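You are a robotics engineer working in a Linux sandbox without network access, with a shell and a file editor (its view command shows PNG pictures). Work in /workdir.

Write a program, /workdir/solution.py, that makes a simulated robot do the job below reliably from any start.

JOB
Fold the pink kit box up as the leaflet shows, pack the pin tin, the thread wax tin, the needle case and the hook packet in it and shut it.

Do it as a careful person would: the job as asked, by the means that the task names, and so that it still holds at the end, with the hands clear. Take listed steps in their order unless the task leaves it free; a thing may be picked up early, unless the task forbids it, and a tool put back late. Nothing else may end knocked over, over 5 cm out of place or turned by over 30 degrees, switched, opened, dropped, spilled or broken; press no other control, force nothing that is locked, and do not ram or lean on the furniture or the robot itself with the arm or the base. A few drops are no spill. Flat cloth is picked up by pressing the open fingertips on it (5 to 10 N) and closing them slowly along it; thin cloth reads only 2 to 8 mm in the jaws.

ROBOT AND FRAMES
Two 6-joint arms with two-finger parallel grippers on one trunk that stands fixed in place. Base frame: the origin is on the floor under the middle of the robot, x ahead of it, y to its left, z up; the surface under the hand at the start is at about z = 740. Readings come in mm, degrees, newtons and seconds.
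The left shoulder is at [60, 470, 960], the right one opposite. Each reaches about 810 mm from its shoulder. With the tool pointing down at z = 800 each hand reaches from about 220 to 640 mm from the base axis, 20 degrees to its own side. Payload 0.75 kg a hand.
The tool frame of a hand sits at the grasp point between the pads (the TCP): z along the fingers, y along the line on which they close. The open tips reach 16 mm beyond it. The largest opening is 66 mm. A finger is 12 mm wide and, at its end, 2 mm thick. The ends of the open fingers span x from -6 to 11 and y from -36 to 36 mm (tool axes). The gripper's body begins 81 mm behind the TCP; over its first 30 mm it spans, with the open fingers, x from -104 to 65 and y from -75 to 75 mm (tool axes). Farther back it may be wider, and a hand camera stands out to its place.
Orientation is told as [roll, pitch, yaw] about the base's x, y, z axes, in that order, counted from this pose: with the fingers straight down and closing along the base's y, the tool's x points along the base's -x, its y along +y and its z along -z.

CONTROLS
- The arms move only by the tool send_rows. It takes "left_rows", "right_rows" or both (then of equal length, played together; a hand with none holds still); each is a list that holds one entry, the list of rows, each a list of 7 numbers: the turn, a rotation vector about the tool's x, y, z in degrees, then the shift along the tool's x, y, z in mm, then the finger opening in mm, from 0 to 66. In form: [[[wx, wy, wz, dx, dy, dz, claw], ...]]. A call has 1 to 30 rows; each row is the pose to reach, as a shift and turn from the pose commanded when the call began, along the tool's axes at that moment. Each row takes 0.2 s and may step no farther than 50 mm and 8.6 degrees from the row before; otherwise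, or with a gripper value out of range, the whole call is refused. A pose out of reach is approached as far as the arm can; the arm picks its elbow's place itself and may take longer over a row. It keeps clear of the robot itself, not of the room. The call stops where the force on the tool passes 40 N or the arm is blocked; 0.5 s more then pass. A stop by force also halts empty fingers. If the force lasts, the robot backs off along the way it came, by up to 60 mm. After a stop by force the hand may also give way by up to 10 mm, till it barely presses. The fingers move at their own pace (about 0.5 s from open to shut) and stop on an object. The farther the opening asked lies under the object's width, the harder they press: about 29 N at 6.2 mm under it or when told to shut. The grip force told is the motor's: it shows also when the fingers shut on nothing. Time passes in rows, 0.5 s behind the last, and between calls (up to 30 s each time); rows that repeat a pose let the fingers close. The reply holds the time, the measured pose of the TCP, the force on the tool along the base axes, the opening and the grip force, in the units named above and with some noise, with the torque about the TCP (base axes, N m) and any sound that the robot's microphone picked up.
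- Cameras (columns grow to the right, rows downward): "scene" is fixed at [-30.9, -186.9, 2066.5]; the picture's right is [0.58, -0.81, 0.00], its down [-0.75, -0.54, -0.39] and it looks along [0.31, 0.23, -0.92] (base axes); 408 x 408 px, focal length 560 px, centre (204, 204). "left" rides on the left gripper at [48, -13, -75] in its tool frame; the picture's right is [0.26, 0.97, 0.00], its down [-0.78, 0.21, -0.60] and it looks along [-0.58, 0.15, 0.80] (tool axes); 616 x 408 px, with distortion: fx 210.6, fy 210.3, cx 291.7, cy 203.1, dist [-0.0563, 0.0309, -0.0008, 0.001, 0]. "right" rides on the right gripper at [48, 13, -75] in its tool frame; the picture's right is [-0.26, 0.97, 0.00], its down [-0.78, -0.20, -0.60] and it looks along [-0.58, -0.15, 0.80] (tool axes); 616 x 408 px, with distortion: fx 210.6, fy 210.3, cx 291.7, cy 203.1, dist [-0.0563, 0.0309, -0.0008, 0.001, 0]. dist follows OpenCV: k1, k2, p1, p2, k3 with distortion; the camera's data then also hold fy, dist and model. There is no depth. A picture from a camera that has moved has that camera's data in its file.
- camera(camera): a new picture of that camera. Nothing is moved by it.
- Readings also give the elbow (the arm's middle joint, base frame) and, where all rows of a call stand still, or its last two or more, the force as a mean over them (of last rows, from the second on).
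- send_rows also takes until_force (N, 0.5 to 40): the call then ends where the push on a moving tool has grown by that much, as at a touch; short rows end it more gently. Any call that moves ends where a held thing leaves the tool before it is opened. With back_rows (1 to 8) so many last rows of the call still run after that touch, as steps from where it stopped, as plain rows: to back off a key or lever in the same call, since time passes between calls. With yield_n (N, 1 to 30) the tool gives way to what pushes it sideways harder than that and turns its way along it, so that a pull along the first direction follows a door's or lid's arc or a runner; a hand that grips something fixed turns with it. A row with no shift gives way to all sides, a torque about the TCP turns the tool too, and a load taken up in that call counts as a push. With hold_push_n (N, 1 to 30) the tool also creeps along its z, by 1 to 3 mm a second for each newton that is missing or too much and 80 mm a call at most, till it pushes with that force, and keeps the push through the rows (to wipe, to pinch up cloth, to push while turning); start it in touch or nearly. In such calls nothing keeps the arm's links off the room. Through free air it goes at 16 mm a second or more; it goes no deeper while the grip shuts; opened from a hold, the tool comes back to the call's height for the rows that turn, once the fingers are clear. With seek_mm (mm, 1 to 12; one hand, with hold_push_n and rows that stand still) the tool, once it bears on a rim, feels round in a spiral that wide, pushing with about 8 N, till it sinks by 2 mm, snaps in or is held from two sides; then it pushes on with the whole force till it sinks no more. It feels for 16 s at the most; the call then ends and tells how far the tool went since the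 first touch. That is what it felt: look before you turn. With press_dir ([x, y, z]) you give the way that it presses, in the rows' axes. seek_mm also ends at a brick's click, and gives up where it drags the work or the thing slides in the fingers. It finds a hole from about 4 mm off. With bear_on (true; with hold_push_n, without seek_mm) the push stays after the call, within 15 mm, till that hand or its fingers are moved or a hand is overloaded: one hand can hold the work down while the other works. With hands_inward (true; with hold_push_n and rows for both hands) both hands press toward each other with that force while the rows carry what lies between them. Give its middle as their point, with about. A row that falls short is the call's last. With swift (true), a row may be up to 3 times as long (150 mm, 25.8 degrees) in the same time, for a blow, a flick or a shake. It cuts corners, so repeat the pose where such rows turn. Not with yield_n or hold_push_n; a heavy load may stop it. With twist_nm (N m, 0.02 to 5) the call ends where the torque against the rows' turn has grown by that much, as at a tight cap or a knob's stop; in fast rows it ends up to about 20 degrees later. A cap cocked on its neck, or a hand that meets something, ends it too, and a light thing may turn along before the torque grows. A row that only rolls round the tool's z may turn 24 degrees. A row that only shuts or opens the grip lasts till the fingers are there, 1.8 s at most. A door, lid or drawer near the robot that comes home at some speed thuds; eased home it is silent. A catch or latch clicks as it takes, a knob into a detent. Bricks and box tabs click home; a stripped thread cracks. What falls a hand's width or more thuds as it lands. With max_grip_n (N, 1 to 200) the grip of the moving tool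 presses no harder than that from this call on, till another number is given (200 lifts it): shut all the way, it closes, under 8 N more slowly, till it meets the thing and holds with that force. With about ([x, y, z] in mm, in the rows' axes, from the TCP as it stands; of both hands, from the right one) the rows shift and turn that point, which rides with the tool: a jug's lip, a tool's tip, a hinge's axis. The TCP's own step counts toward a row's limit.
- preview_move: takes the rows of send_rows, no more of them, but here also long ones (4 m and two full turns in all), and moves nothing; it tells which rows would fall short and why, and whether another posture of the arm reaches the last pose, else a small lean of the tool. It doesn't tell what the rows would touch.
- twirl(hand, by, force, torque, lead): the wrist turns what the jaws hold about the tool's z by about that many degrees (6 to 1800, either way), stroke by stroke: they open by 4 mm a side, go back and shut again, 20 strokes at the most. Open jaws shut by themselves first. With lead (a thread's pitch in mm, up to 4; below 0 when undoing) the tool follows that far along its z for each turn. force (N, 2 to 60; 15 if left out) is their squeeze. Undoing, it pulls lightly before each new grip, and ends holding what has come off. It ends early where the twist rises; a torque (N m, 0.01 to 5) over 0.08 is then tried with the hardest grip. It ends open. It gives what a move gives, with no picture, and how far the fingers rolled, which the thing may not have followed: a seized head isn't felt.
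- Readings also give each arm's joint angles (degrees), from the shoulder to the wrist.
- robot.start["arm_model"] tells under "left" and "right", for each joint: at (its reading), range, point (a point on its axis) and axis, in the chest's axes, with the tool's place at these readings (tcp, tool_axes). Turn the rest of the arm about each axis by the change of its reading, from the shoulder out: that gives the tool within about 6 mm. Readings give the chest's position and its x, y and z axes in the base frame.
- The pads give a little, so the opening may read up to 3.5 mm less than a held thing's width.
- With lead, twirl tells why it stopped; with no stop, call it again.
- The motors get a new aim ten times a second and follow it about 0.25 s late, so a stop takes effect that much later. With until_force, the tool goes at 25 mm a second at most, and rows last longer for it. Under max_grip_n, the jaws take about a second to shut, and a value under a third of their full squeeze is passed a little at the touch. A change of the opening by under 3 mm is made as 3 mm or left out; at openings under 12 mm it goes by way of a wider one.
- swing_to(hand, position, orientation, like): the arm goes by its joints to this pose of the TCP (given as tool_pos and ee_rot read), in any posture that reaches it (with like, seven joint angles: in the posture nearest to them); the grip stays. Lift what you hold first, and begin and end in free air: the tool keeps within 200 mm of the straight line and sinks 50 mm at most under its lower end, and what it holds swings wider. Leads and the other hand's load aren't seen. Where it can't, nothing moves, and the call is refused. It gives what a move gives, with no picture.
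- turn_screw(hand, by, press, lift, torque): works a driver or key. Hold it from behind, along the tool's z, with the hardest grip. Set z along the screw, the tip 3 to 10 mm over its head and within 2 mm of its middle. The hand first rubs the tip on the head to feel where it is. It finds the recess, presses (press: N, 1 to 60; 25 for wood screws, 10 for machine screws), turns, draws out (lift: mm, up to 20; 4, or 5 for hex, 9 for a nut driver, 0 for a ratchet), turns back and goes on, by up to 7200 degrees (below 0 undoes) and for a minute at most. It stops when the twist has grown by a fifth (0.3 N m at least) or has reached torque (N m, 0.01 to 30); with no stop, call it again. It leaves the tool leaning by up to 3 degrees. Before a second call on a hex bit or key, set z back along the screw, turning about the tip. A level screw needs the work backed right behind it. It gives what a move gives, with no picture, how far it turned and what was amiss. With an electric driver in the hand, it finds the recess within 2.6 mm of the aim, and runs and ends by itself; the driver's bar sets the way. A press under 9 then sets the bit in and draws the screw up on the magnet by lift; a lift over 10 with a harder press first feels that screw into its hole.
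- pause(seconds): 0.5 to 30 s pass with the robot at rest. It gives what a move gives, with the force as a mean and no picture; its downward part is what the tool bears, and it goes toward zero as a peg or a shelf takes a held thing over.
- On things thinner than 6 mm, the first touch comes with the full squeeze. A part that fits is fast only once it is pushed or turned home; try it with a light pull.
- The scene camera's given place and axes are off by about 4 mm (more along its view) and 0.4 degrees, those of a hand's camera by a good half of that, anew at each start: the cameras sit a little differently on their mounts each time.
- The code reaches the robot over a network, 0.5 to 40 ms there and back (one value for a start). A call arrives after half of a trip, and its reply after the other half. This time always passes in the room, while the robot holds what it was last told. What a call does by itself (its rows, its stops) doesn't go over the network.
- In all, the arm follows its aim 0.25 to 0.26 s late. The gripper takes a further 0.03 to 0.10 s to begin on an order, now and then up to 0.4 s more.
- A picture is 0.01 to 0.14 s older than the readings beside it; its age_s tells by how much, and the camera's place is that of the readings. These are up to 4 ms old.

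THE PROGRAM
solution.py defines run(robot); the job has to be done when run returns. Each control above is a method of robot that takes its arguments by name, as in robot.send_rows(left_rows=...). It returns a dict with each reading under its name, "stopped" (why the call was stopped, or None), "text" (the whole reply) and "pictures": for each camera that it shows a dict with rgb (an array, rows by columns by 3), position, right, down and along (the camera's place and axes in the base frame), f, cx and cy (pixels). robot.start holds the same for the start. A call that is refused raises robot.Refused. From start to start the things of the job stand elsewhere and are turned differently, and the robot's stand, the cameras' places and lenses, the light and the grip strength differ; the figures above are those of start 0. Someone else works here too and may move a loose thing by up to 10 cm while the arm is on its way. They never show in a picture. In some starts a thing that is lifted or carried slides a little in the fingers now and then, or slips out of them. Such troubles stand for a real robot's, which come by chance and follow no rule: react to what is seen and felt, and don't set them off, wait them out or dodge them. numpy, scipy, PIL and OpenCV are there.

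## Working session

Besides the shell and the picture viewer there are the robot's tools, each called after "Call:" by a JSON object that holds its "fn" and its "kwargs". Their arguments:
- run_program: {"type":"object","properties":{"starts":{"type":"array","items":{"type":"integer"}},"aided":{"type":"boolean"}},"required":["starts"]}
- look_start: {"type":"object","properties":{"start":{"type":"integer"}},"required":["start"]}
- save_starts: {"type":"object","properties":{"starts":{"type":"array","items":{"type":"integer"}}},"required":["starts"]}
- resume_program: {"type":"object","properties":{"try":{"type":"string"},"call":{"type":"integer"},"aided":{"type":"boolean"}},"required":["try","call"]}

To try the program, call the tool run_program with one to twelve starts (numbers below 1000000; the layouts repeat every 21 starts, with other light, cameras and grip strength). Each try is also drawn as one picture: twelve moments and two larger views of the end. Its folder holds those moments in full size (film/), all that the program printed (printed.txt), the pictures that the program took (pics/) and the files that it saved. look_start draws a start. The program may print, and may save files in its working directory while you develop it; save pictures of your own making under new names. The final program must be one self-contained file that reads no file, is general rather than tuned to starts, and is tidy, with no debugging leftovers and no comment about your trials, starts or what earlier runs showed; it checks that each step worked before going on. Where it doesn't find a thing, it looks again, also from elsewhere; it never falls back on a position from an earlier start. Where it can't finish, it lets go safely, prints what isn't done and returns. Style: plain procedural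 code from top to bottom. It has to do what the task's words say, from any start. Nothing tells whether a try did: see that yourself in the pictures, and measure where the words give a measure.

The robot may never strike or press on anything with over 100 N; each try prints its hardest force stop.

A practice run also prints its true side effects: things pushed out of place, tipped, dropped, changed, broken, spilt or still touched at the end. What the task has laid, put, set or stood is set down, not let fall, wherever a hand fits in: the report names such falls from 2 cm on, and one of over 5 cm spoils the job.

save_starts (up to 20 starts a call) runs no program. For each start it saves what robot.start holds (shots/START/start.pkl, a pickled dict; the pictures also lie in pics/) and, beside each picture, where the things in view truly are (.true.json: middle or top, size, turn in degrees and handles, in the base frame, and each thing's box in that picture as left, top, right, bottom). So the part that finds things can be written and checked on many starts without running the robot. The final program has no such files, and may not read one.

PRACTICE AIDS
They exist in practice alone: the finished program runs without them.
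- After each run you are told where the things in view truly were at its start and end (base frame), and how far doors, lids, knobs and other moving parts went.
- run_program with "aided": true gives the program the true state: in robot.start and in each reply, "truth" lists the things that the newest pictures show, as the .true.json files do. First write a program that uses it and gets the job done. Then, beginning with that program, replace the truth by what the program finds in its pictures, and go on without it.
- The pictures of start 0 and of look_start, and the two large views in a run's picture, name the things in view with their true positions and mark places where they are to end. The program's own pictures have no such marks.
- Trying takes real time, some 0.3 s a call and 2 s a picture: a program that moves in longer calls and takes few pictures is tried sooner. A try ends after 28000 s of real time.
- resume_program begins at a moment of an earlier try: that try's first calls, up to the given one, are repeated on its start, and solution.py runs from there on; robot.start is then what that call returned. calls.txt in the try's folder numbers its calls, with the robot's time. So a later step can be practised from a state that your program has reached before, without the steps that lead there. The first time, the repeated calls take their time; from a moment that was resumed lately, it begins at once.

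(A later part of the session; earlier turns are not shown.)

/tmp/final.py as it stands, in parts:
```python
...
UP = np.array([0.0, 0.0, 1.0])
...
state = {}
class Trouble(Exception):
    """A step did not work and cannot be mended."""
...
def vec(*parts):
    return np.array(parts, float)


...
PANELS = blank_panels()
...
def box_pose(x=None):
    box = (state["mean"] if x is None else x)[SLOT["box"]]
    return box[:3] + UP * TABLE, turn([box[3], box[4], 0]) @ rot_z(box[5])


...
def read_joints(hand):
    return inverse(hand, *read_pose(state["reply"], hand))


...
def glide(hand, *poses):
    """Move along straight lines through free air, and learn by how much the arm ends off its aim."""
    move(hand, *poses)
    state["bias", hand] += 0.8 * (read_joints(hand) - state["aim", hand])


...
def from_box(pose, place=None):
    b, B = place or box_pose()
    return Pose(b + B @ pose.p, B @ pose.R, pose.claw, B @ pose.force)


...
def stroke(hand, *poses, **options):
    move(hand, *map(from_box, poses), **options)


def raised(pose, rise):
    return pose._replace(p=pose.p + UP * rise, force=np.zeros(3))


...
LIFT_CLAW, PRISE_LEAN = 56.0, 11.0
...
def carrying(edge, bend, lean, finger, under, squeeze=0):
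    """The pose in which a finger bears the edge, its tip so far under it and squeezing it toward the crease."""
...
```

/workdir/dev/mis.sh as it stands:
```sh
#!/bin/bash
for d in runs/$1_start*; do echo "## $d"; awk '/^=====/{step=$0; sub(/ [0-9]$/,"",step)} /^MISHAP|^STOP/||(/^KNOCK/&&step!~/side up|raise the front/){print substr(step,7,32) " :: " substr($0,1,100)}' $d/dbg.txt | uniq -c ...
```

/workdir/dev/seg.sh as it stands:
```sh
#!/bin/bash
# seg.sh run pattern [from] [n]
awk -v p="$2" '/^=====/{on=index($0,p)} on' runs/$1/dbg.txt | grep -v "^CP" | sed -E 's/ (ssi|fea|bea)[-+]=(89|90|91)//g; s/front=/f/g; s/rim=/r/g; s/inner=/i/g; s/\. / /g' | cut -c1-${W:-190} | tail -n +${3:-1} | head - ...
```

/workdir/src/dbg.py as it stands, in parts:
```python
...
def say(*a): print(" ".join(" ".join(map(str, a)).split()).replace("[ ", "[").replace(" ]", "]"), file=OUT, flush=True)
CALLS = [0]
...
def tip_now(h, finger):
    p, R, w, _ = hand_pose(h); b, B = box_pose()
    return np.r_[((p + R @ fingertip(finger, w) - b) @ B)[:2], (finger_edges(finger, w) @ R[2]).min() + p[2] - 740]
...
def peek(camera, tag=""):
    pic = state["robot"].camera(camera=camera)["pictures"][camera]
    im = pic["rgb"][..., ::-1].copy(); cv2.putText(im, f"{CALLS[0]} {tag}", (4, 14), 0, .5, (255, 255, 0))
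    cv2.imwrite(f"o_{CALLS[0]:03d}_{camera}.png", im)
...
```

```bash
cd /workdir && dev/mis.sh 079; echo; W=220 dev/seg.sh 079_start42 "raise the front" 1 45; echo; W=220 dev/seg.sh 079_start46 "right front ear" 1 40
```

```text
## runs/079_start42
 3 raise the front wall :: MISHAP stopped in row 4 (right hand): the force on the tool passed its limit at 40 N (the readings a
 1 raise the front wall :: MISHAP stopped in row 4 (right hand): the force on the tool passed its limit at 42 N (the readings a
 1 raise the front wall :: MISHAP stopped in row 3 (right hand): the force on the tool passed its limit at 43 N (the readings a
## runs/079_start45
 1 press the inner wall home :: MISHAP stopped in row 1 (right hand): the force on the tool passed its limit at 40 N (the readings a
 1 fold the back wall up :: KNOCK [336] left back ear 92.8 -> 102.9
 1 fold the back wall up :: KNOCK [336] right back ear 92.5 -> 102.6
 1 fold the back wall up :: KNOCK [337] left back ear 102.9 -> 87.9
 1 fold the back wall up :: KNOCK [337] right back ear 102.6 -> 85.3
## runs/079_start46
 5 fold the right front ear in :: MISHAP the arm fell short
## runs/079_start48
 1 press the inner wall home :: MISHAP stopped in row 1 (left hand): the force on the tool passed its limit at 41 N (the readings ar
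 1 fold the back wall up :: KNOCK [327] right back ear 94.6 -> 108.7
 1 fold the back wall up :: KNOCK [328] right back ear 108.7 -> 88.0
## runs/079_start49
 1 fold the back wall up :: KNOCK [328] left back ear 94.7 -> 106.3
 1 fold the back wall up :: KNOCK [329] left back ear 106.3 -> 87.7
## runs/079_start50
 1 fold the back wall up :: KNOCK [360] left back ear 97.0 -> 88.0
## runs/079_start51
## runs/079_start52
## runs/079_start53
 1 fold the back wall up :: KNOCK [360] right back ear 91.9 -> 85.6
 1 press the inner wall home :: MISHAP stopped in row 1 (left hand): the force on the tool passed its limit at 40 N (the readings ar
## runs/079_start55
 1 fold the right side up :: MISHAP the box does not look as expected
 1 fold the back wall up :: KNOCK [313] left back ear 93.6 -> 107.6
 1 fold the back wall up :: KNOCK [314] left back ear 107.6 -> 88.0
 1 fold the lid's left wing in :: MISHAP stopped in row 1 (left hand): the force on the tool passed its limit at 40 N (the readings ar
 1 fold the lid's left wing in :: MISHAP stopped in row 15 (left hand): the force on the tool passed its limit at 40 N (the readings a
 1 press the inner wall home :: MISHAP stopped in row 1 (left hand): the force on the tool passed its limit at 41 N (the readings ar
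## runs/079_start56
 1 bend the wall top over :: KNOCK [256] right front ear 81.6 -> 74.8
 1 fold the back wall up :: KNOCK [358] right back ear 92.7 -> 101.2
 1 fold the back wall up :: KNOCK [359] right back ear 101.2 -> 87.9
## runs/079_start57
 1 press the inner wall home :: MISHAP stopped in row 1 (left hand): the force on the tool passed its limit at 40 N (the readings ar

===== raise the front wall 0
PLAN 25/25 r (('side', 1), ((124, 0), array([-1., 0.]), -1))
[175] look right 0.96/391 EST [368.8 -201.4 3.] ssi-=81 fea-=82 ssi+=79 fea+=81 TRUE (368,-207,2,3) fea-=82 ssi+=78 fea+=82
[181] look right 0.92/273 EST [386.9 -119.5 -25.6] ssi-=81 fea-=82 ssi+=80 fea+=81 TRUE (386,-124,2,-25) fea-=82 ssi+=79 fea+=82
PLAN 14/19 r ((0, -170.9), 20, -1) hold [-50 10] l25
[184] look left 0.82/470 EST [387.7 -121.5 -25.5] ssi-=82 fea-=81 ssi+=80 fea+=81 TRUE (386,-124,2,-25) ssi-=81 fea-=82 ssi+=79 fea+=82
[188] look right 0.92/435 EST [387.3 -122 -25.5] ssi-=82 fea-=81 ssi+=80 fea+=82 TRUE (386,-125,1,-25) ssi-=81 fea-=82 ssi+=79 fea+=82
[191] stopped in row 4 (right hand): the force on the tool passed its limit at 40 N (the readings are from after the stop); the commanded pose is now the measured one
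MISHAP stopped in row 4 (right hand): the force on the tool passed its limit at 40 N (the readings are from after the stop); the commanded pose is now the measured one
===== raise the front wall 1
find_box scene True floor [(645, 0.99)] 584 [385 -117.2 -25.3] f2 i1 ssi-=82 fea-=81 ssi+=80 fea+=82 TRUE (386,-125,2,-25) ssi-=81 fea-=82 ssi+=79 fea+=82
thing notions board 0.94 [444 301 740.] 3.0 TRUE [444.0, 295.0, 744.0] -87.0
thing pin tin 1.72 [508 342 748.] 0 TRUE [511.0, 339.0, 757.0] -87.0
thing thread wax tin 1.84 [513 264 748.] 0 TRUE [516.0, 259.0, 757.0] -87.0
thing needle case 1.79 [436 297 748.] 97.5 TRUE [439.0, 295.0, 757.0] -83.0
thing hook packet 1.91 [366 297 748.] 87.0 TRUE [366.0, 290.0, 757.0] -92.0
PLAN 14/19 r ((0, -170.9), 20, -1) hold [-50 10] l25
[204] look left 0.91/386 EST [388.4 -121.8 -25.2] f2 i1 ssi-=82 fea-=81 ssi+=80 fea+=82 TRUE (386,-125,2,-25) ssi-=81 fea-=82 ssi+=79 fea+=82
[208] look right 0.97/425 EST [387.7 -122.9 -25.2] f1 r-7 i5 ssi-=82 fea-=81 ssi+=80 fea+=82 TRUE (387,-126,1,-25) ssi-=81 fea-=82 ssi+=79 fea+=82
[211] push 8.0 r tip[2.4 -159.2 11.7] err[2.2 7.6 2.3] F9 w56.2 g0.0 (387,-126,1,-25) ssi-=81 fea-=82 ssi+=79 fea+=82
[212] push 9.5 r tip[2.7 -156.4 11.7] err[2.6 10.1 2.6] F4 w56.2 g0.1 (387,-126,1,-25) ssi-=81 fea-=82 ssi+=79 fea+=82
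[213] push 11.0 r tip[3.1 -154.4 13.6] err[3 12 4.6] F9 w56.2 g0.0 (387,-126,1,-25) ssi-=81 fea-=82 ssi+=79 fea+=82
[214] prised r tip[-0.5 -138.2 41.9] err[-0.5 6 0.2] F11 w56.2 g0.1 (387,-126,1,-25) ssi-=81 fea-=82 ssi+=79 fea+=82
[216] look right 0.99/436 EST [389 -124.4 -25.4] r-1 i-1 ssi-=82 fea-=81 ssi+=80 fea+=82 TRUE (387,-126,1,-25) ssi-=81 fea-=82 ssi+=79 fea+=82
[219] stopped in row 4 (right hand): the force on the tool passed its limit at 40 N (the readings are from after the stop); the commanded pose is now the measured one
MISHAP stopped in row 4 (right hand): the force on the tool passed its limit at 40 N (the readings are from after the stop); the commanded pose is now the measured one
===== raise the front wall 2
find_box scene True floor [(646, 1.0)] 588 [387.5 -120.6 -25.1] f2 i1 ssi-=82 fea-=81 ssi+=80 fea+=82 TRUE (387,-126,2,-25) ssi-=81 fea-=82 ssi+=79 fea+=82
thing notions board 0.96 [445 298 740.] 3.0 TRUE [444.0, 295.0, 744.0] -87.0
thing pin tin 1.73 [509 339 748.] 0 TRUE [511.0, 339.0, 757.0] -87.0
thing thread wax tin 1.86 [514 261 748.] 0 TRUE [516.0, 259.0, 757.0] -87.0
thing needle case 1.79 [437 296 748.] 97.5 TRUE [439.0, 295.0, 757.0] -83.0
thing hook packet 1.91 [368 294 748.] 87.0 TRUE [366.0, 290.0, 757.0] -92.0
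PLAN 15/18 r ((0, -170.9), 25, -1) hold [0 20] l35
[232] look left 1.00/236 EST [389.5 -123.3 -25.] r-1 ssi-=81 fea-=81 ssi+=79 fea+=82 TRUE (387,-126,2,-25) ssi-=81 fea-=82 ssi+=79 fea+=82
[236] look right 0.95/428 EST [389 -124.1 -25.1] r-5 i4 ssi-=82 fea-=82 ssi+=79 fea+=83 TRUE (388,-127,1,-25) ssi-=81 fea-=82 ssi+=79 fea+=82
[239] push 8.0 r tip[2.2 -160.9 8.3] err[2.1 6.7 1.9] F10 w56.9 g0.1 (388,-127,1,-25) ssi-=81 fea-=82 ssi+=79 fea+=82
[240] push 9.5 r tip[1.5 -158.6 8.4] err[1.5 8.8 2.2] F5 w56.9 g0.1 (388,-127,1,-25) ssi-=81 fea-=82 ssi+=79 fea+=82
[241] push 11.0 r tip[2.6 -156.7 10.2] err[2.6 10.5 4.3] F5 w56.9 g0.1 (388,-127,1,-25) ssi-=81 fea-=82 ssi+=79 fea+=82
[242] prised r tip[-0.6 -139.6 40.9] err[-0.6 5.6 0.1] F8 w56.9 g0.0 (388,-127,1,-25) ssi-=81 fea-=82 ssi+=79 fea+=82
[244] look right 0.94/449 EST [390 -125.8 -25.2] r1 i-1 ssi-=82 fea-=82 ssi+=79 fea+=83 TRUE (388,-127,1,-25) ssi-=81 fea-=82 ssi+=79 fea+=82
[247] stopped in row 4 (right hand): the force on the tool passed its limit at 40 N (the readings are from after the stop); the commanded pose is now the measured one
MISHAP stopped in row 4 (right hand): the force on the tool passed its limit at 40 N (the readings are from after the stop); the commanded pose is now the measured one
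===== raise the front wall 3
find_box scene True floor [(639, 0.99)] 563 [388.6 -122.6 -25.] f2 r1 i-1 ssi-=82 fea-=82 ssi+=80 fea+=83 TRUE (387,-127,2,-25) ssi-=81 fea-=82 ssi+=79 fea+=82

===== fold the right front ear in 0
PLAN 23/15 l ((124, -104), array([-1., 0.]), -1) hold [0 150] l0
[144] look left 0.90/415 EST [350.5 -15.4 187.1] ssi+=80 TRUE (353,-14,2,-173) ssi+=80 fea+=-1
[145] left hand out of reach, approached as far as the arm can: row 1 (row 1: joint 6 at its end (1 is at the shoulder); short by 12.0 mm and 1.0 degrees)
MISHAP the arm fell short
===== fold the right front ear in 1
find_box scene True floor [(576, 0.99)] 476 [354.5 -21.1 186.4] ssi+=80 fea+=-2 TRUE (353,-14,2,-173) fea+=-1
thing notions board 1.34 [478 264 740.] 3.0 TRUE [476.0, 275.0, 744.0] -87.0
thing pin tin 0.38 [463 -433 740.] 0 TRUE [544.0, 319.0, 757.0] -87.0
thing thread wax tin 0.38 [465 -435 740.] 0 TRUE [548.0, 239.0, 757.0] -87.0
thing needle case 0.86 [462 255 748.] 114.0 TRUE [471.0, 275.0, 757.0] -83.0
thing hook packet 1.83 [401 263 748.] 88.5 TRUE [398.0, 271.0, 757.0] -92.0
PLAN 14/14 l ((124, -104), array([-1., 0.]), -1) hold [0 150] l0
[161] look right 1.00/368 EST [352.1 -17.6 186.7] ssi+=80 fea+=-1 TRUE (353,-14,2,-173) ssi+=80
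[165] look left 0.90/410 EST [350.7 -16.7 187.] ssi+=79 fea+=-1 TRUE (353,-14,2,-173) ssi+=80 fea+=-1
[166] left hand out of reach, approached as far as the arm can: row 1 (row 1: joint 6 at its end (1 is at the shoulder); short by 9.0 mm and 1.0 degrees)
MISHAP the arm fell short
===== fold the right front ear in 2
find_box scene True floor [(596, 0.99)] 485 [353.5 -19.7 186.5] ssi+=79 fea+=-2 TRUE (353,-14,2,-173) fea+=-1
thing notions board 1.34 [476 265 740.] 3.0 TRUE [476.0, 275.0, 744.0] -87.0
thing pin tin 0.38 [462 -432 740.] 0 TRUE [544.0, 319.0, 757.0] -87.0
thing thread wax tin 0.38 [464 -434 740.] 0 TRUE [548.0, 239.0, 757.0] -87.0
thing needle case 0.87 [461 255 748.] 114.0 TRUE [471.0, 275.0, 757.0] -83.0
thing hook packet 1.81 [400 264 748.] 91.5 TRUE [398.0, 271.0, 757.0] -92.0
PLAN 14/14 l ((124, -104), array([-1., 0.]), -1) hold [0 150] l0
[182] look right 1.00/358 EST [351.8 -17.1 186.8] ssi+=79 fea+=-1 TRUE (353,-14,2,-173) ssi+=80
[185] left hand out of reach, approached as far as the arm can: row 17 (row 17: joint 6 at its end (1 is at the shoulder); short by 5.0 mm and 1.0 degrees)
MISHAP the arm fell short
===== fold the right front ear in 3
find_box scene True floor [(581, 0.99)] 488 [353.5 -19.3 186.6] ssi+=80 fea+=-2 TRUE (353,-14,2,-173) fea+=-1
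thing notions board 1.34 [476 265 740.] 3.0 TRUE [476.0, 275.0, 744.0] -87.0
thing pin tin 0.38 [461 -432 740.] 0 TRUE [544.0, 319.0, 757.0] -87.0
thing thread wax tin 0.38 [464 -434 740.] 0 TRUE [548.0, 239.0, 757.0] -87.0
thing needle case 0.88 [461 255 748.] 114.0 TRUE [471.0, 275.0, 757.0] -83.0
thing hook packet 1.8 [399 265 748.] 88.5 TRUE [398.0, 271.0, 757.0] -92.0
PLAN 14/14 l ((124, -104), array([-1., 0.]), -1) hold [0 150] l0
[201] look right 1.00/361 EST [352.2 -17.1 186.8] ssi+=80 fea+=-1 TRUE (353,-14,2,-173) ssi+=80
[204] left hand out of reach, approached as far as the arm can: row 17 (row 17: joint 6 at its end (1 is at the shoulder); short by 5.0 mm and 1.0 degrees)
MISHAP the arm fell short
===== fold the right front ear in 4
```

```bash
cd /workdir && sed -n 160,330p src/d_strokes.py; sed -n 28,145p src/e_steps.py; sed -n 185,267p src/c_motion.py
```

```text
    bent = SLOT["creases"][(creases() > 15) | (np.arange(len(NAMES)) == INDEX["lid"]) & (angle("back") > 15)]
    loosen(bent, np.sqrt(np.maximum(4 - state["cov"][bent, bent], 0)))


def room_of(plan):
    return -10 if plan is None else plan.room


def chosen(plan):
    if room_of(plan) < 0:
        raise Mishap("the hands have no room")
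    say(plan_line(plan))
    return plan


def dwell(seconds):
    """Keep a crease bent, so that it takes its set."""
    state["reply"] = state["robot"].pause(seconds=seconds)


def examine(y, *names):
    """Look closely at some creases, from above a spot on the box's middle line, if a hand gets there."""
    tree, plans = card_tree([creases()]), []
    for name in names:
        expect(name, angle(name), 8)
    for hand in HANDS:
        poses = [(abs(spin % 180 - 90) / 10 + abs(lean) / 5, Pose(vec(0, y, 115), leaning(spin, lean, 90), 66))
                 for spin, lean in product((60, 90, 120, 240, 270, 300), (0, -15, 15))]
        plans += rate(hand, [(cost, pose, [pose]) for cost, pose in poses], [(tree, tree)], 1)
    plan = best(plans)
    if room_of(plan) > 5:
        park(other(plan.hand))
        travel(plan.hand, from_box(plan.choice))
        look(plan.hand)


def slack(pose):
    return pose._replace(force=np.zeros(3))


# ---------------------------------------------------------------- lifting a panel off the mat
# One leaning finger of the open hand takes the free edge up: first with its very tip, by friction,
# until the crease has a set, and then from beneath.

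LIFT_CLAW, PRISE_LEAN = 56.0, 11.0
Edge = namedtuple("Edge", "crease panel spot width")


def lifted(edge, bend):
    """Crease angles while an edge is lifted: the creases between it and the one that folds give a little."""
    _, hinge, out, _ = PANELS[edge.crease]
    length = (vec(*edge.spot) - hinge) @ out
    changed = {name: angle(name) + ELASTIC_BEND * load(edge, bend) * (vec(*edge.spot) - PANELS[name][1]) @ out / length
               for name in carried_by(edge.panel)[:-len(carried_by(edge.crease))]}
    return creases({**changed, edge.crease: bend})


def load(edge, bend):
    """The share of its first stiffness with which a crease resists a bend."""
    return np.interp(bend - angle(edge.crease), [0, ELASTIC_BEND, 60], [0, 1, 0.7])


def carrying(edge, bend, lean, finger, under, squeeze=0):
    """The pose in which a finger bears the edge, its tip so far under it and squeezing it toward the crease."""
    shape, out = lifted(edge, bend), vec(*PANELS[edge.crease][2], 0)
    point, F = panel_point(shape, edge.panel, edge.spot)
    R, claw = turn(np.cross(UP, out) * lean) @ tool_axes(-UP, finger * out), np.interp(bend, [100, 125], [LIFT_CLAW, 14])
    chord = (point - panel_point(shape, edge.crease, PANELS[edge.crease][1])[0]) @ np.stack([out, UP], 1)
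    lift = load(edge, bend) * CREASE_MOMENT * edge.width / np.linalg.norm(chord)
    force = unit(chord) @ (lift * np.stack([UP, -out]) - squeeze * np.stack([out, UP]))
    corner = point - F[:, 2] * CARD / 2
    if under == 0:
        return tip_at(corner, R, finger, claw, force)
    tip = corner + under * (R[:, 2] if F[:, 2] @ R[:, 2] < 0 else -F @ out)
    return Pose(tip - R @ fingertip(finger, claw), R, claw, force)


def plan_lift(edge, top, holds):
    bends = (0, 20, 50, 95, top)
    options = [(abs(lean - 25) / 4, (edge, lean, finger),
                [carrying(edge, bend, lean if bend else PRISE_LEAN, finger, 10 * (bend > 0)) for bend in bends])
               for lean in (15, 20, 25) for finger in (-1, 1)]
    return plan_stroke(options, [lifted(edge, bend) for bend in bends],
                       [name for name in NAMES if edge.crease in carried_by(name)], holds)


def gap_under(edge):
    return panel_point(creases(), edge.panel, edge.spot)[0][2] - CARD / 2


def prise_up(hand, edge, finger, squeeze):
    """Slide a fingertip over the mat until the gripper's motor feels the edge, and take that up by friction."""
    out, at = vec(*PANELS[edge.crease][2], 0), carrying(edge, 0, PRISE_LEAN, finger, 0)
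    outside = at._replace(p=at.p + 8 * out)
    glide(hand, from_box(raised(outside, 12)))
    stroke(hand, raised(outside, 5), outside._replace(force=-5 * UP), step=6)
    for push in squeeze + vec(2, 3.5, 5):
        stroke(hand, at._replace(p=at.p - 3 * out, force=-4 * UP - push * out), step=3)
        tell(hand, f"push {push}", finger)
        if state["reply"][hand + "_grip_force"] > squeeze:
            break
    arc = [carrying(edge, bend, PRISE_LEAN, finger, 0, push) for bend in np.linspace(0, 39, 14)]
    stroke(hand, *(pose._replace(p=pose.p - (3 + k / 4) * out) for k, pose in enumerate(arc)), step=5)
    tell(hand, "prised", finger)
    lag = from_box(arc[-2]).p[2] - hand_pose(hand).p[2]
    if lag > 2:
        move(hand, aimed_pose(hand)._replace(p=aimed_pose(hand).p + lag * UP - 2 * box_pose()[1] @ out), step=3)
        tell(hand, "more", finger)
    stroke(hand, *(slack(pose._replace(p=pose.p + 4 * out)) for pose in arc[:5:-3]), raised(outside._replace(p=at.p + 12 * out), 18))


def lift_edge(plan, top, squeeze):
    """Take an edge off the mat and carry it up till its crease is bent to the top angle; the other hand holds."""
    hand, (edge, lean, finger), out = plan.hand, plan.choice, vec(*PANELS[plan.choice[0].crease][2], 0)

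    def beside(lean, under):
        at = slack(carrying(edge, angle(edge.crease), lean, finger, under))
        return at._replace(p=at.p + 10 * out)

    travel(hand, from_box(raised(beside(PRISE_LEAN, 0), 25)))
    look(hand)
    for harder in (0, 1, 2):
        if gap_under(edge) < 5.5:
            prise_up(hand, edge, finger, squeeze + harder)
            box_was_touched()
            expect(edge.crease, 8, 8)
            look(hand)
    if gap_under(edge) < 4:
        raise Mishap("the edge slips off the finger")
    under = min(10, gap_under(edge) - 1)
    stroke(hand, beside(lean, under), *(
        carrying(edge, bend, lean, finger, np.interp(bend, [40, 60], [under, 11]), np.interp(bend, [30, 60], [4, 0]))
        for bend in np.linspace(angle(edge.crease), top, int(top / 7))))
    box_was_touched()


def ease_off(plan, top):
    """Let a carried panel spring back, and draw the hand away."""
    edge, lean, finger = plan.choice
    way = [slack(carrying(edge, bend, lean, finger, 11)) for bend in np.linspace(top, KEPT_SHARE * top - 10, 7)]
    stroke(plan.hand, *way, withdrawn(way[-1], 50), step=20)
    expect(edge.crease, KEPT_SHARE * top, 8)


# ---------------------------------------------------------------- pinching

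def plan_pinch(name, grips, shapes, holds=None):
    """Choose among grips (cost, spot, way) on a panel that is to take some shapes."""
    options = [(cost, (spot, way, flip), [pinching(shape, name, spot, way, flip, 20) for shape in shapes])
               for cost, spot, way in grips for flip in (-1, 1)]
    return plan_stroke(options, shapes, [name, PANELS[name][0]], holds)


def take_hold(hand, name, grip):
    travel(hand, from_box(withdrawn(pinching(creases(), name, *grip, 36), 55)))
    look(hand)
    around = pinching(creases(), name, *grip, 36)
    stroke(hand, withdrawn(around, 40), around)
    set_claw(hand, 0)
    state["pressed"].discard(name)
    if not 0.3 < state["reply"][hand + "_gripper_width"] < 14:
        raise Mishap("the fingers missed the card")


def let_go(hand):
    set_claw(hand, 30)
    move(hand, withdrawn(aimed_pose(hand), 60), step=15)


# ---------------------------------------------------------------- moving the box

    dwell(5)
    ease_off(plan, FULL_BEND)
    look(plan.hand)


def ear_shapes(name, start, end, n):
    return [creases({PANELS[name][0]: 88, name: bend}) for bend in np.linspace(start, end, n)]


def plan_ear(name):
    s, end = name[1], PANELS[name][2][1]
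    grips = [(cost, (s * 124, end * 104), way) for cost, way in fan((-s, 0), (0, -15, 15, -30, 30))]
    far = [(0, 150), (0, 230), (0, 275)] if name[0] == "front ear" else [(0, 230), (0, 275), (0, -150), (0, -90)]
    return plan_pinch(name, grips, ear_shapes(name, angle(name), EAR_BENDS[name[0]], 4), presses(*far))


def fold_ear(name, plan):
    """Pinch an ear and turn it far in, from where it springs back to about square."""
    hand, bend, rest = plan.hand, EAR_BENDS[name[0]], KEPT_SHARE * EAR_BENDS[name[0]]
    get_ready(plan)
    take_hold(hand, name, plan.choice)
    there, back = ear_shapes(name, angle(name), bend, 20), ear_shapes(name, bend, rest, 9)
    stroke(hand, *(pinching(shape, name, *plan.choice, 0) for shape in there), step=20, degrees=8.2)
    tell(hand, "twisted")
    dwell(4)
    expect(name, rest, 8)
    stroke(hand, *(pinching(shape, name, *plan.choice, 0) for shape in back + [creases()]), step=20, degrees=8.2)
    box_was_touched()
    let_go(hand)
    look(hand)


# ---------------------------------------------------------------- the front
# Either crease of the wall top may give first, so only their sum, the roll, is steered.

FRONT_EDGE = Edge("rim", "inner", (0, -170.9), 189.0)
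INWARD = vec(0, 1, 0)
FIRST_ROLL, SET_ROLL = 68.0, 108.0
LOCKED, SPRUNG = (90, 180, 3, 0.47), (53, 110, 4, 0.28)


def rolled(front, roll):
    """Crease angles with the front wall so far up and its top rolled so far over."""
    share = np.interp(angle("rim") - angle("inner"), [-20, 20], [0.1, 0.9])
    rim = np.interp(roll, [0, 100, 150, 180], [0, 100 * share, 5 + 100 * share, 90])
    return creases({"front": front, "rim": rim, "inner": roll - rim})


def roll_now():
    return angle("rim") + angle("inner")


def expect_front(front, roll, spread, rim_share):
    """The roll is known better than how the wall top's two creases share it."""
    expect("front", front, spread)
    pair = SLOT["creases"][[INDEX["rim"], INDEX["inner"]]]
    reset(pair, [roll * rim_share, roll * (1 - rim_share)], spread)
    state["cov"][np.ix_(pair, pair)] += 100 * np.array([[1, -1], [-1, 1]])
    box_was_touched()


def on_inner_wall(front, roll, y, clear=0):
    point, F = panel_point(rolled(front, roll), "inner", (0, y))
    return point - F[:, 2] * (CARD / 2 + clear)


def raising(front, roll, lean, finger):
    """A fingertip behind the half raised inner wall pushes the front wall up."""
    R = turn([lean, 0, 0]) @ tool_axes(-UP, -finger * INWARD)
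    push = panel_point(rolled(front, roll), "inner", (0, 0))[1][:, 2] * np.interp(front, [15, 45], [3.5, 2.5])
    return Pose(on_inner_wall(front, roll, -155) - R @ fingertip(finger, LIFT_CLAW), R, LIFT_CLAW, push)


def plan_front_lift():
    stages = [(0, FIRST_ROLL), (35, FIRST_ROLL), (70, FIRST_ROLL)]
    options = [(abs(lean - 25) / 4, (FRONT_EDGE, lean, finger),
                [carrying(FRONT_EDGE, 0, PRISE_LEAN, finger, 0)] + [raising(*stage, lean, finger) for stage in stages])
               for lean in (20, 25) for finger in (-1, 1)]
    return plan_stroke(options, [creases()] + [rolled(*stage) for stage in stages], ["front", "rim", "inner"],
                       presses((0, 0), (0, 20), (-50, 10), (50, 10), (0, 35)))


def lift_front(plan):
    get_ready(plan, vec(0, -4, -18))
    lift_edge(plan, FIRST_ROLL - 12, 6)
    stroke(plan.hand, *(raising(front, FIRST_ROLL, *plan.choice[1:]) for front in np.linspace(10, 72, 10)))
    tell(plan.hand, "up"); dwell(3); tell(plan.hand, "held")
    way = [slack(raising(*(k * vec(72, FIRST_ROLL)), *plan.choice[1:])) for k in np.linspace(1, KEPT_SHARE - 0.1, 5)]
    stroke(plan.hand, *way, withdrawn(way[-1], 40), step=20)
    expect_front(43, 27, 5, 0.25)
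    tell(plan.hand, "free")
    look(plan.hand)


def top_bends(n):
    return [rolled(np.interp(k, [0, 0.3], [angle("front"), 35]), roll_now() + (SET_ROLL - roll_now()) * k)
            for k in np.linspace(0, 1, n)]


def plan_top_bend():
    grips = [(cost + abs(x) / 10, (x, -146), way) for x in (0, -35, 35) for cost, way in fan((0, 1), (0, -15, 15, -30, 30, -42, 42))]
    return plan_pinch("inner", grips, top_bends(4))


def bend_top(plan):
    """Pinch the inner wall and turn it in, with the foot of the front wall pressed on the mat."""
    let_up()
    park(other(plan.hand))
    take_hold(plan.hand, "inner", plan.choice)
    poses = [pinching(shape, "inner", *plan.choice, 0) for shape in top_bends(12)]
    stroke(plan.hand, *(pose._replace(force=-UP * min(4, 2 * k)) for k, pose in enumerate(poses)), step=20, degrees=7)
    tell(plan.hand, "twisted"); dwell(4); peek(plan.hand); tell(plan.hand, "held")
    stroke(plan.hand, *(pinching(rolled(38, roll), "inner", *plan.choice, 0)
                        for roll in np.linspace(SET_ROLL, KEPT_SHARE * SET_ROLL, 7)[1:]), step=20, degrees=8.2)
    expect_front(37, 60, 4, 0.15)
    let_go(plan.hand)
    tell(plan.hand, "free")
    look(plan.hand)

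def other(hand):
    return HANDS[hand == "left"]


def leaning(spin, lean, toward):
    """Tool axes: the fingers down, turned by spin, then tipped by lean so that they point toward a heading."""
    return turn(rot_z(toward) @ vec(0, -lean, 0)) @ rot_z(spin) @ np.diag([-1.0, 1.0, -1.0])


def parked(hand):
    return Pose(vec(270, 370 * SIDE[hand], 1010), leaning(0, 0, 0), 66)


def room_from_platform(balls):
    c, r = balls
    return (np.hypot(np.maximum(c[:, 0] - PLATFORM_EDGE, 0), np.maximum(c[:, 2] - PLATFORM_TOP, 0)) - r).min()


def room_around(hand, pose, balls):
    """Clearance from the leaflet, of all but the fingers from the table, and from the robot's platform,
    which the arm also avoids with its command."""
    (c, r), room = balls, room_from_platform(balls)
    if room < 50 + 3 * np.linalg.norm(pose.force):
        q = joints_for(hand, pose)
        room = min(room, room_from_platform(hand_balls(hand, *forward(hand, q + give(hand, q, pose.force)), pose.claw)))
    leaflet = np.maximum((c - LEAFLET_FOOT) @ LEAFLET_FACE, abs(c[:, 1]) - LEAFLET_HALF) - r
    return min(room, leaflet.min(), (c[:, 2] - r)[FINGERS:].min() - TABLE)


def card_tree(shapes, without=()):
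    """A search tree over the raised card at some sets of crease angles, and over the things around it."""
    b, B = box_pose()
    cloud = np.vstack([card_cloud(angles, [name for name in without if name in INDEX]) for angles in shapes])
    things = [thing_cloud(name) for name in state["things"] if name not in without]
    return cKDTree(np.vstack([cloud[cloud[:, 2] > 6] @ B.T + b, -100 * UP, *things]))


def room_from_card(balls, tree, first=0):
    return (tree.query(balls[0][first:])[0] - balls[1][first:]).min()


def free_way(hand, pose):
    """The most direct way to a pose on which a hand has room, if there is one."""
    start, tree = aimed_pose(hand)._replace(force=np.zeros(3)), card_tree([creases()])
    rest = hand_balls(other(hand), *hand_pose(other(hand))[:3])

    def room(at):
        balls = hand_balls(hand, *at[:3])
        low = (balls[0][:, 2] - balls[1]).min() - TABLE
        return min(room_around(hand, at, balls), gap_between(balls, rest) - 8, room_from_card(balls, tree), low,
                   4 * joint_margin(hand, at.p, at.R) + 25)

    def via(at, rise, out):
        return at._replace(p=at.p + UP * rise + unit((shoulder(hand) - at.p) * [1, 1, 0]) * out)

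    ways = [[pose]] + [[via(start, *shift), via(pose, *shift), pose] for shift in (
        (40, 0), (80, 0), (50, 60), (120, 30), (110, 110), (200, 60))]
    ways += [[via(start, *shift), parked(hand), via(pose, *shift), pose] for shift in ((60, 20), (150, 40))]
    enough, widest = min(18, room(start) - 1, room(pose) - 1), (-np.inf, None)
    for way in ways:
        widest = max(widest, (min(map(room, joint_path(hand, [start, *way]))), way), key=lambda entry: entry[0])
        if widest[0] >= enough:
            break
    return widest[1] if widest[0] >= min(enough, 0) else None


def travel(hand, pose):
    """Bring a hand through free air to a pose."""
    if state["strained", hand]:
        renew_command(hand)
    way = free_way(hand, pose)
    if way is None:
        raise Mishap(f"the {hand} hand finds no free way")
    swing(hand, *way)


def park(*hands):
    away = [hand for hand in hands or HANDS if np.linalg.norm(aimed_pose(hand).p - parked(hand).p) > 15]
    if len(away) == 2 and free_way(away[0], parked(away[0])) is None:
        away.reverse()
    for hand in away:
        travel(hand, parked(hand))
```

```bash
cd /workdir && ls runs/079_start42 | head -8; grep -E "^ *(18[5-9]|19[0-2])\b" runs/079_start42/calls.txt | cut -c1-400; ls runs/079_start42 | grep -E "o_(18|19)"; cat dev/mk.py; for s in 45 49 50 51; do W=150 dev/seg.sh 079_start$s "raise the front" 1 12 | grep -E "PLAN|push"; done
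```

```text
calls.txt
cp_00.pkl
cp_01.pkl
cp_02.pkl
cp_03.pkl
cp_04.pkl
cp_05.pkl
cp_06.pkl
185 385.5 s send_rows
186 386.9 s send_rows
187 389.6 s send_rows
188 389.6 s camera
189 391.1 s send_rows
190 392.4 s send_rows
191 393.7 s send_rows
192 393.7 s camera
o_181_right.png
o_184_left.png
o_188_right.png
o_192_scene.png
"""usage: mk.py [run step [last]] [+extra.py] -> solution.py"""
import sys,glob,base64,zlib,pickle
a=[x for x in sys.argv[1:] if x[0]!='+']; extra=[x[1:] for x in sys.argv[1:] if x[0]=='+']
s=''.join(open(f).read() for f in sorted(glob.glob('src/?_*.py')))+open('src/dbg.py').read()
if len(a)>1:
    d=sorted(glob.glob(f'runs/{a[0]}*'))[-1]; tag,_,first=a[1].partition(':')
    st,n=pickle.load(open(f'{d}/cp_{tag}.pkl','rb'));st['reply']={k:v for k,v in st['reply'].items() if k not in('pictures','truth')}
    s+='RECOVER=%r\n'%('_' in tag);s+='BLOB=%r\nFIRST=%d\n'%(base64.b64encode(zlib.compress(pickle.dumps((st,n)))),int(first or tag[:2]));print('resume',d,'at call',n)
    if len(a)>2: s+='LAST[0]=%s\n'%a[2]
else: s+='BLOB=None\n'+('LAST[0]=%s\n'%a[0] if a else '')
open('solution.py','w').write(s+''.join(open(f).read() for f in extra)); compile(open('solution.py').read(),'s','exec')
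PLAN 25/25 r (('side', 1), ((124, 0), array([-1., 0.]), -1))
PLAN 14/17 r ((0, -170.9), 25, -1) hold [0 20] l35
[205] push 8.0 r tip[0.5 -169.8 -0.2] err[0.6 -1.4 -0.3] F27 w57.0 g6.5 (390,-123,1,-25) ssi-=82 fea-=82 ssi+=81 fea+=82
PLAN 25/25 r (('side', 1), ((124, 0), array([-1., 0.]), -1))
PLAN 14/18 r ((0, -170.9), 25, -1) hold [0 20] l35
[203] push 8.0 r tip[-1.2 -171 -0.2] err[-1 -1.8 -0.3] F30 w58.3 g8.7 (393,-125,1,-24) ssi-=82 fea-=82 ssi+=77 fea+=82
PLAN 25/25 r (('side', 1), ((124, 0), array([-1., 0.]), -1))
PLAN 14/19 r ((0, -170.9), 20, -1) hold [-50 10] l25
[236] push 8.0 r tip[0.3 -170.5 -0.6] err[0.2 -2 -0.7] F24 w57.1 g5.8 (391,-122,1,-26) ssi-=82 fea-=81 ssi+=79 fea+=82
[237] push 9.5 r tip[0.6 -170.2 -0.5] err[0.6 -1.6 -0.6] F20 w57.4 g8.2 (391,-122,1,-26) ssi-=82 fea-=81 ssi+=79 fea+=82
PLAN 25/25 r (('side', 1), ((124, 0), array([-1., 0.]), -1))
PLAN 14/17 r ((0, -170.9), 25, -1) hold [0 20] l35
[192] push 8.0 r tip[1.7 -170.5 -0.7] err[1.6 -2.2 -0.9] F24 w56.6 g5.9 (399,-119,1,-25) ssi-=83 fea-=82 ssi+=80 fea+=82
[193] push 9.5 r tip[1.8 -170.3 -0.5] err[1.8 -1.7 -0.5] F21 w57.4 g8.2 (399,-119,1,-25) ssi-=83 fea-=82 ssi+=80 fea+=82
```

```bash
cd /workdir && sed -n 1,135p src/a_head.py
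```

```text
"""Fold the pink kit box, pack the four notions in it and shut it."""
import re
from collections import namedtuple
from contextlib import suppress
from itertools import product

import cv2
import numpy as np
from scipy.ndimage import map_coordinates
from scipy.spatial import cKDTree
from scipy.spatial.distance import cdist
from scipy.spatial.transform import Rotation

TABLE = 740.0
HANDS = ("left", "right")
UP = np.array([0.0, 0.0, 1.0])
PLATFORM_EDGE, PLATFORM_TOP = 183.0, 835.0
LEAFLET_FOOT, LEAFLET_FACE, LEAFLET_HALF = np.array([615.0, 0.0, TABLE]), np.array([-0.84, 0.0, 0.545]), 240.0
state = {}


class Trouble(Exception):
    """A step did not work and cannot be mended."""


class Mishap(Exception):
    """A stroke went wrong and may be tried again."""


# ---------------------------------------------------------------- geometry

def vec(*parts):
    return np.array(parts, float)


def unit(v):
    return np.asarray(v, float) / np.linalg.norm(v)


def turn(rotvec):
    """Rotation matrix of a rotation vector in degrees."""
    return cv2.Rodrigues(np.radians(np.asarray(rotvec, float)))[0]


def rotvec(R):
    return Rotation.from_matrix(R).as_rotvec(degrees=True)


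def rot_y(deg):
    c, s = np.cos(np.radians(deg)), np.sin(np.radians(deg))
    return np.array([[c, 0, s], [0, 1, 0], [-s, 0, c]])


def rot_z(deg):
    c, s = np.cos(np.radians(deg)), np.sin(np.radians(deg))
    return np.array([[c, -s, 0], [s, c, 0], [0, 0, 1]])


def wrap(deg):
    return (deg + 180) % 360 - 180


def tool_axes(along, closing):
    """Tool axes with the fingers along one direction, closing as near as may be along another."""
    z = unit(along)
    y = unit(closing - z * (z @ closing))
    return np.stack([np.cross(y, z), y, z], 1)


# ---------------------------------------------------------------- the arms

SIDE = {"left": 1, "right": -1}
UPPER_ARM, ELBOW_OFFSET, FOREARM, WRIST = 300.0, 59.55, 300.0, 199.7


def shoulder(hand):
    return vec(60, 470 * SIDE[hand], 960)


def forward(hand, q):
    """Pose of the TCP at the six joint angles q."""
    s = -SIDE[hand]
    upper = rot_z(s * q[0]) @ rot_y(q[1])
    fore = upper @ rot_y(q[2])
    R = fore @ rot_z(s * q[3]) @ rot_y(q[4]) @ rot_z(s * q[5])
    return shoulder(hand) + upper @ vec(ELBOW_OFFSET, 0, UPPER_ARM) + FOREARM * fore[:, 2] + WRIST * R[:, 2], R


def inverse(hand, p, R):
    """Joint angles for a pose of the TCP; beyond reach, those of the stretched arm."""
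    s = -SIDE[hand]
    w = p - WRIST * R[:, 2] - shoulder(hand)
    upper, offset = np.hypot(UPPER_ARM, ELBOW_OFFSET), np.arctan2(ELBOW_OFFSET, UPPER_ARM)
    bend = np.arccos(np.clip((w @ w - upper ** 2 - FOREARM ** 2) / (2 * upper * FOREARM), -1, 1))
    lift = np.arctan2(np.hypot(w[0], w[1]), w[2]) - np.arctan2(FOREARM * np.sin(bend), upper + FOREARM * np.cos(bend))
    waist, lift, elbow = np.degrees([np.arctan2(w[1], w[0]), lift - offset, bend + offset])
    M = (rot_z(waist) @ rot_y(lift + elbow)).T @ R
    roll, pitch, spin = np.degrees([np.arctan2(M[1, 2], M[0, 2]), np.arccos(np.clip(M[2, 2], -1, 1)),
                                    np.arctan2(M[2, 1], -M[2, 0])])
    return vec(s * waist, lift, elbow, s * roll, pitch, s * spin)


def joint_margin(hand, p, R):
    """Degrees by which a pose stays inside the joint ranges and away from the arm's singular postures."""
    q = inverse(hand, p, R)
    return min(68 - q[1], (q[2] - 42) / 2, 170 - q[2], 170 - abs(q[3]), q[4] - 10, 124 - q[4], 172 - abs(q[5]))


# ---------------------------------------------------------------- the hands

TIP = vec(2.8, 0, 16)


def fingertip(finger, claw):
    """Middle of a fingertip's inner edge in the tool frame; finger is +1 or -1, or 0 for the point between them."""
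    return TIP + vec(0, finger * claw / 2, 0)


def finger_edges(finger, claw):
    """Points along the four long edges of a finger, or of both."""
    tip = np.array([(-2, 0, 16), (7.5, 0, 16), (-2, 2.3, 16), (7.5, 2.3, 16)])
    root = np.array([(-23, 3, -44), (27, 3, -44), (-20, 27, -44), (22, 27, -44)])
    points = (tip + (root - tip) * np.linspace(0, 1, 61)[:, None, None]).reshape(-1, 3) + vec(0, claw / 2, 0)
    return np.vstack([points * [1, s, 1] for s in ([finger] if finger else [-1, 1])])


FINGER_BALLS = np.array([(2.8, 1.5, 12, 5), (2.8, 4, 0, 9), (8, 8, -15, 11), (-4, 8, -15, 11), (14, 14, -38, 16),
                         (-12, 14, -38, 16), (8, 15, -60, 18), (-8, 15, -60, 18)])
BODY_BALLS = np.array([(x, y, -82, 20) for x in (-10, 10) for y in (-62, -35, 0, 35, 62)] + [
    (-12, 0, -113, 33), (-55, 0, -120, 16), (-80, 0, -115, 30), (-100, 0, -112, 31), (50, 13, -79, 18),
    (50, -13, -79, 18), (0, 0, -150, 38), (0, 0, -195, 40)])
FINGERS = 2 * len(FINGER_BALLS)


def hand_balls(hand, p, R, claw):
```

```bash
cd /workdir && cat > /tmp/x.py <<'E'
_send = send
def send(tracks, **o):
    try: _send(tracks, **o)
    finally:
        if CALLS[0] > 187:
            r = state["reply"]; B = box_pose()[1]
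            say(CALLS[0], list(tracks), "F", np.array(r["right_contact_force"]) @ B, "M", r["right_moment"], "L", np.array(r["left_contact_force"]) @ B, "tip", tip_now("right", -1), "g", r["right_grip_force"], "w", r["right_gripper_width"], "q", read_joints("right"))
def prise_up(hand, edge, finger, squeeze):
    out, at = vec(*PANELS[edge.crease][2], 0), carrying(edge, 0, PRISE_LEAN, finger, 0)
    outside = at._replace(p=at.p + 8 * out)
    glide(hand, from_box(raised(outside, 12)))
    stroke(hand, raised(outside, 5), outside._replace(force=-5 * UP), step=6)
    peek(hand)
    for k in np.linspace(0, 1, 7)[1:]:
        stroke(hand, at._replace(p=at.p + (8 - 11 * k) * out, force=-4 * UP - 8 * k * out), step=3)
    peek(hand)
    raise Trouble("dev")
E
python3 dev/mk.py 079_start42 06 7 +/tmp/x.py
```

```text
resume runs/079_start42 at call 170
```

View /workdir/runs/079_start42/o_188_right.png

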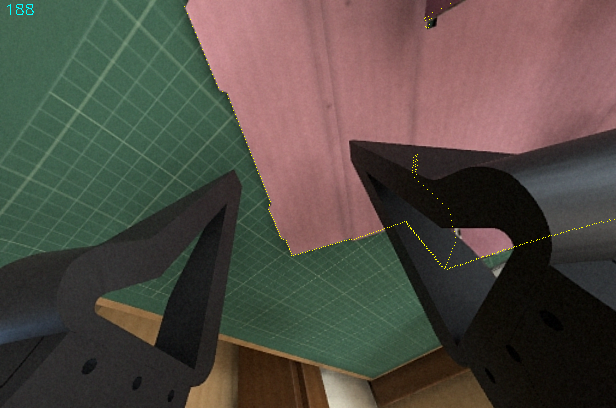

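Call:
{"fn": "resume_program", "kwargs": {"try": "079_start42", "call": 170, "aided": true}}

```text
start 42: the program ran to its end; ended at 414 s after 40 calls; force stops 0; side effects: none; picture: runs/080_start42/film.png
truly, at the start (base frame, mm): pink kit box middle [385.0, -101.0, 741.0], turned 22.0 degrees; pin tin middle [511.0, 339.0, 757.0], turned -87.0 degrees; pink kit box inside top [384.0, -99.0, 743.0], turned 22.0 degrees; thread wax tin middle [516.0, 259.0, 757.0], turned -87.0 degrees; needle case middle [439.0, 295.0, 757.0], turned -83.0 degrees; hook packet middle [366.0, 290.0, 757.0], turned -92.0 degrees; pink kit box back wall middle [349.0, -12.0, 741.0], turned to -0.0 degrees (shut 90.0, open 0.0); pink kit box left back ear middle [237.0, -58.0, 741.0], turned to 0.0 degrees (shut 90.0, open 0.0); pink kit box left side middle [273.0, -146.0, 741.0], turned to 0.0 degrees (shut 90.0, open 0.0); pink kit box lid middle [315.0, 72.0, 741.0], turned to 0.0 degrees (shut 90.0, open 0.0); pink kit box right back ear middle [460.0, 33.0, 741.0], turned to 0.0 degrees (shut 90.0, open 0.0); pink kit box right side middle [497.0, -55.0, 741.0], turned to 0.0 degrees (shut 90.0, open 0.0); pink kit box front wall middle [421.0, -189.0, 741.0], turned to -0.0 degrees (shut 90.0, open 0.0); pink kit box left lid wing middle [211.0, 33.0, 741.0], turned to 0.0 degrees (shut 90.0, open 0.0); notions board middle [444.0, 295.0, 744.0], turned -87.0 degrees; pink kit box right lid wing middle [415.0, 116.0, 741.0], turned to 0.0 degrees (shut 90.0, open 0.0)
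truly, at the end (base frame, mm): pink kit box middle [393.0, -113.0, 742.0], turned -25.0 degrees; pin tin middle [511.0, 339.0, 757.0], turned -87.0 degrees; pink kit box inside top [393.0, -112.0, 743.0], turned -25.0 degrees; thread wax tin middle [516.0, 259.0, 757.0], turned -87.0 degrees; needle case middle [439.0, 295.0, 757.0], turned -83.0 degrees; hook packet middle [366.0, 290.0, 757.0], turned -92.0 degrees; pink kit box inner wall middle [329.0, -249.0, 742.0], turned to 0.0 degrees (shut 90.0, open 0.0); pink kit box wall top middle [341.0, -225.0, 742.0], turned to 0.0 degrees (shut 90.0, open 0.0); notions board middle [444.0, 295.0, 744.0], turned -87.0 degrees; pink kit box right front ear middle [428.0, -210.0, 771.0], turned to 81.6 degrees (shut 90.0, open 0.0); pink kit box front wall middle [352.0, -200.0, 742.0], turned to 0.2 degrees (shut 90.0, open 0.0); pink kit box left front ear middle [297.0, -149.0, 770.0], turned to 81.7 degrees (shut 90.0, open 0.0); pink kit box left lid wing middle [373.0, 105.0, 742.0], turned to 0.1 degrees (shut 90.0, open 0.0); pink kit box left side middle [302.0, -71.0, 765.0], turned to 80.6 degrees (shut 90.0, open 0.0); pink kit box right side middle [484.0, -156.0, 765.0], turned to 79.1 degrees (shut 90.0, open 0.0); pink kit box lid flap middle [508.0, 133.0, 742.0], turned to 0.5 degrees (shut 90.0, open 0.0)
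truly, parts that move: pink kit box back wall turns from 90 (shut) to 0 (open) degrees: -0 at the start, -0.6 to 1.7 on the way, -0 at the end; pink kit box left back ear turns from 90 (shut) to 0 (open) degrees: 0 at the start, -14.7 to 152.1 on the way, 87.8 at the end; pink kit box left side turns from 90 (shut) to 0 (open) degrees: 0 at the start, 0 to 141.6 on the way, 80.6 at the end; pink kit box lid turns from 90 (shut) to 0 (open) degrees: 0 at the start, 0 to 0.8 on the way, -0 at the end; pink kit box right back ear turns from 90 (shut) to 0 (open) degrees: 0 at the start, -5.5 to 143.3 on the way, 82.8 at the end; pink kit box right side turns from 90 (shut) to 0 (open) degrees: 0 at the start, 0 to 137.2 on the way, 79.1 at the end; pink kit box front wall turns from 90 (shut) to 0 (open) degrees: -0 at the start, -0 to 0.4 on the way, 0.2 at the end; pink kit box left lid wing turns from 90 (shut) to 0 (open) degrees: 0 at the start, 0 to 0.1 on the way, 0.1 at the end
STOP dev
```

```bash
cd /workdir && grep -E "^[0-9]+ \[|look|PLAN" runs/080_start42/dbg.txt | cut -c1-220 | head -24
```

```text
PLAN 25/25 r (('side', 1), ((124, 0), array([-1., 0.]), -1))
[175] look right 0.98/416 EST [368.8 -201.5 3.] ssi-=81 fea-=82 ssi+=79 fea+=81 TRUE (368,-207,2,3) fea-=82 ssi+=78 fea+=82
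[181] look right 0.91/287 EST [387.4 -118.6 -25.9] ssi-=82 fea-=81 ssi+=79 fea+=81 TRUE (386,-123,2,-26) fea-=82 ssi+=79 fea+=82
PLAN 14/19 r ((0, -170.9), 20, -1) hold [-50 10] l25
[184] look left 0.89/474 EST [388.2 -121. -25.5] ssi-=82 fea-=81 ssi+=80 fea+=81 TRUE (386,-123,2,-26) ssi-=81 fea-=82 ssi+=79 fea+=82
[188] look right 0.98/440 EST [391.6 -125.1 -26.2] ssi-=82 fea-=81 ssi+=80 fea+=81 TRUE (387,-125,1,-25) ssi-=81 fea-=82 ssi+=79 fea+=82
189 ['right'] F [-1.9 -1.4 4.5] M [-0.16, 0.2, 0.04] L [8.6 -1. 24.1] tip [-0.7 -178.6 11.3] g 0.1 w 54.7 q [37.1 18.6 130.9 7.7 22.5 44.6]
190 ['right'] F [-1.6 -1.9 12.2] M [-0.4, 0.21, 0.04] L [9.7 -3.2 24.] tip [-0.7 -179.8 0.2] g 0.1 w 54.7 q [37. 20.7 130.9 8.6 20.7 44.1]
192 ['right'] F [-6.5 -18.2 14.] M [-0.36, -0.18, -0.03] L [8. -1.3 23.8] tip [-0.3 -179.8 0.] g 3.7 w 56.2 q [37. 20.8 130.6 8.7 20.9 44.1]
193 ['right'] F [-5.2 -22.8 19.3] M [-0.55, 0.05, -0.15] L [8.5 -1.4 22.5] tip [-0.1 -179.6 0.1] g 5.7 w 56.5 q [36.9 20.9 130.4 8.7 21.2 44.4]
194 ['right'] F [-3.3 -10.8 7.6] M [-0.32, 0.3, 0.06] L [7.5 -0.2 23.6] tip [1. -171.5 0.1] g 1.0 w 55.1 q [37.5 21.4 129.5 8.1 20.8 45.4]
195 ['right'] F [-5.7 -14.5 8.4] M [-0.1, -0.13, 0.03] L [6.1 -0.1 24.2] tip [1.2 -169.8 0.3] g 2.5 w 55.4 q [37.6 21.5 129.3 8.3 20.8 45.1]
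196 ['right'] F [-4.6 -18.6 9.8] M [-0.15, -0.04, -0.06] L [7.7 -0.1 24.] tip [1.3 -169.6 0.1] g 4.3 w 56.2 q [37.7 21.7 128.9 7.7 21.2 46.]
197 ['right'] F [-2.8 -19.3 12.6] M [-0.66, 0.33, 0.14] L [5.7 0.1 24.1] tip [1.5 -169.5 0.] g 6.9 w 56.9 q [37.8 21.7 128.9 7.3 21.1 46.3]
199 ['left'] F [-1.7 -6.4 3.2] M [-0.18, 0.21, 0.1] L [-1.3 0.8 -6.5] tip [2.3 -159.1 1.8] g 0.0 w 54.7 q [38.4 21.7 128.2 8.2 20.1 46.]
200 ['left'] F [-1.8 -5.4 3.2] M [-0.16, 0.22, 0.09] L [-13.1 7.4 2.6] tip [2.4 -158.9 1.9] g 0.1 w 54.7 q [38.4 21.7 128.2 8. 20.1 46.3]
201 ['left'] F [-2.5 -5.2 3.9] M [-0.18, 0.18, 0.12] L [-12.1 7.6 1.8] tip [2.5 -158.5 1.9] g 0.1 w 54.7 q [38.5 21.8 128.1 8. 20.1 46.3]
202 ['left'] F [-2. -5.4 3.] M [-0.13, 0.19, 0.08] L [15.5 -9.5 -3.8] tip [2.5 -158.1 1.9] g 0.1 w 54.7 q [38.4 21.8 128.1 8.2 20.1 46.1]
203 ['right'] F [-4.5 -6.9 4.2] M [-0.03, 0.03, 0.05] L [15.7 -9.5 -3.5] tip [3.5 -157.3 1.7] g 0.2 w 54.7 q [38.3 21.9 127.9 8.2 20.2 45.8]
204 ['right'] F [-2.1 -4.9 3.2] M [-0.05, 0.14, -0.05] L [13.2 -9.2 -3.9] tip [4.1 -162.9 0.1] g 0.0 w 65.9 q [38.4 22. 127.8 7.2 20. 47.5]
205 ['right'] F [2.7 8.7 -6.1] M [0.15, -0.2, -0.07] L [12.7 -8.8 -4.2] tip [3. -172.7 44.7] g 0.0 w 65.9 q [37.6 12.9 129.4 4.5 27.1 49.3]
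207 ['left'] F [2.8 5.7 -6.4] M [0.14, -0.13, -0.08] L [9.5 -0.3 2.2] tip [2.4 -174.1 45.6] g 0.1 w 65.9 q [37.6 12.7 129.5 4.4 27.4 49.4]
209 ['right'] F [-0.8 1.3 -7.8] M [0.21, -0.19, -0.02] L [7.9 -2. 0.9] tip [10. -304.9 255.9] g 0.1 w 65.9 q [28.1 -23.3 121.9 -7.2 81.3 23.3]
```

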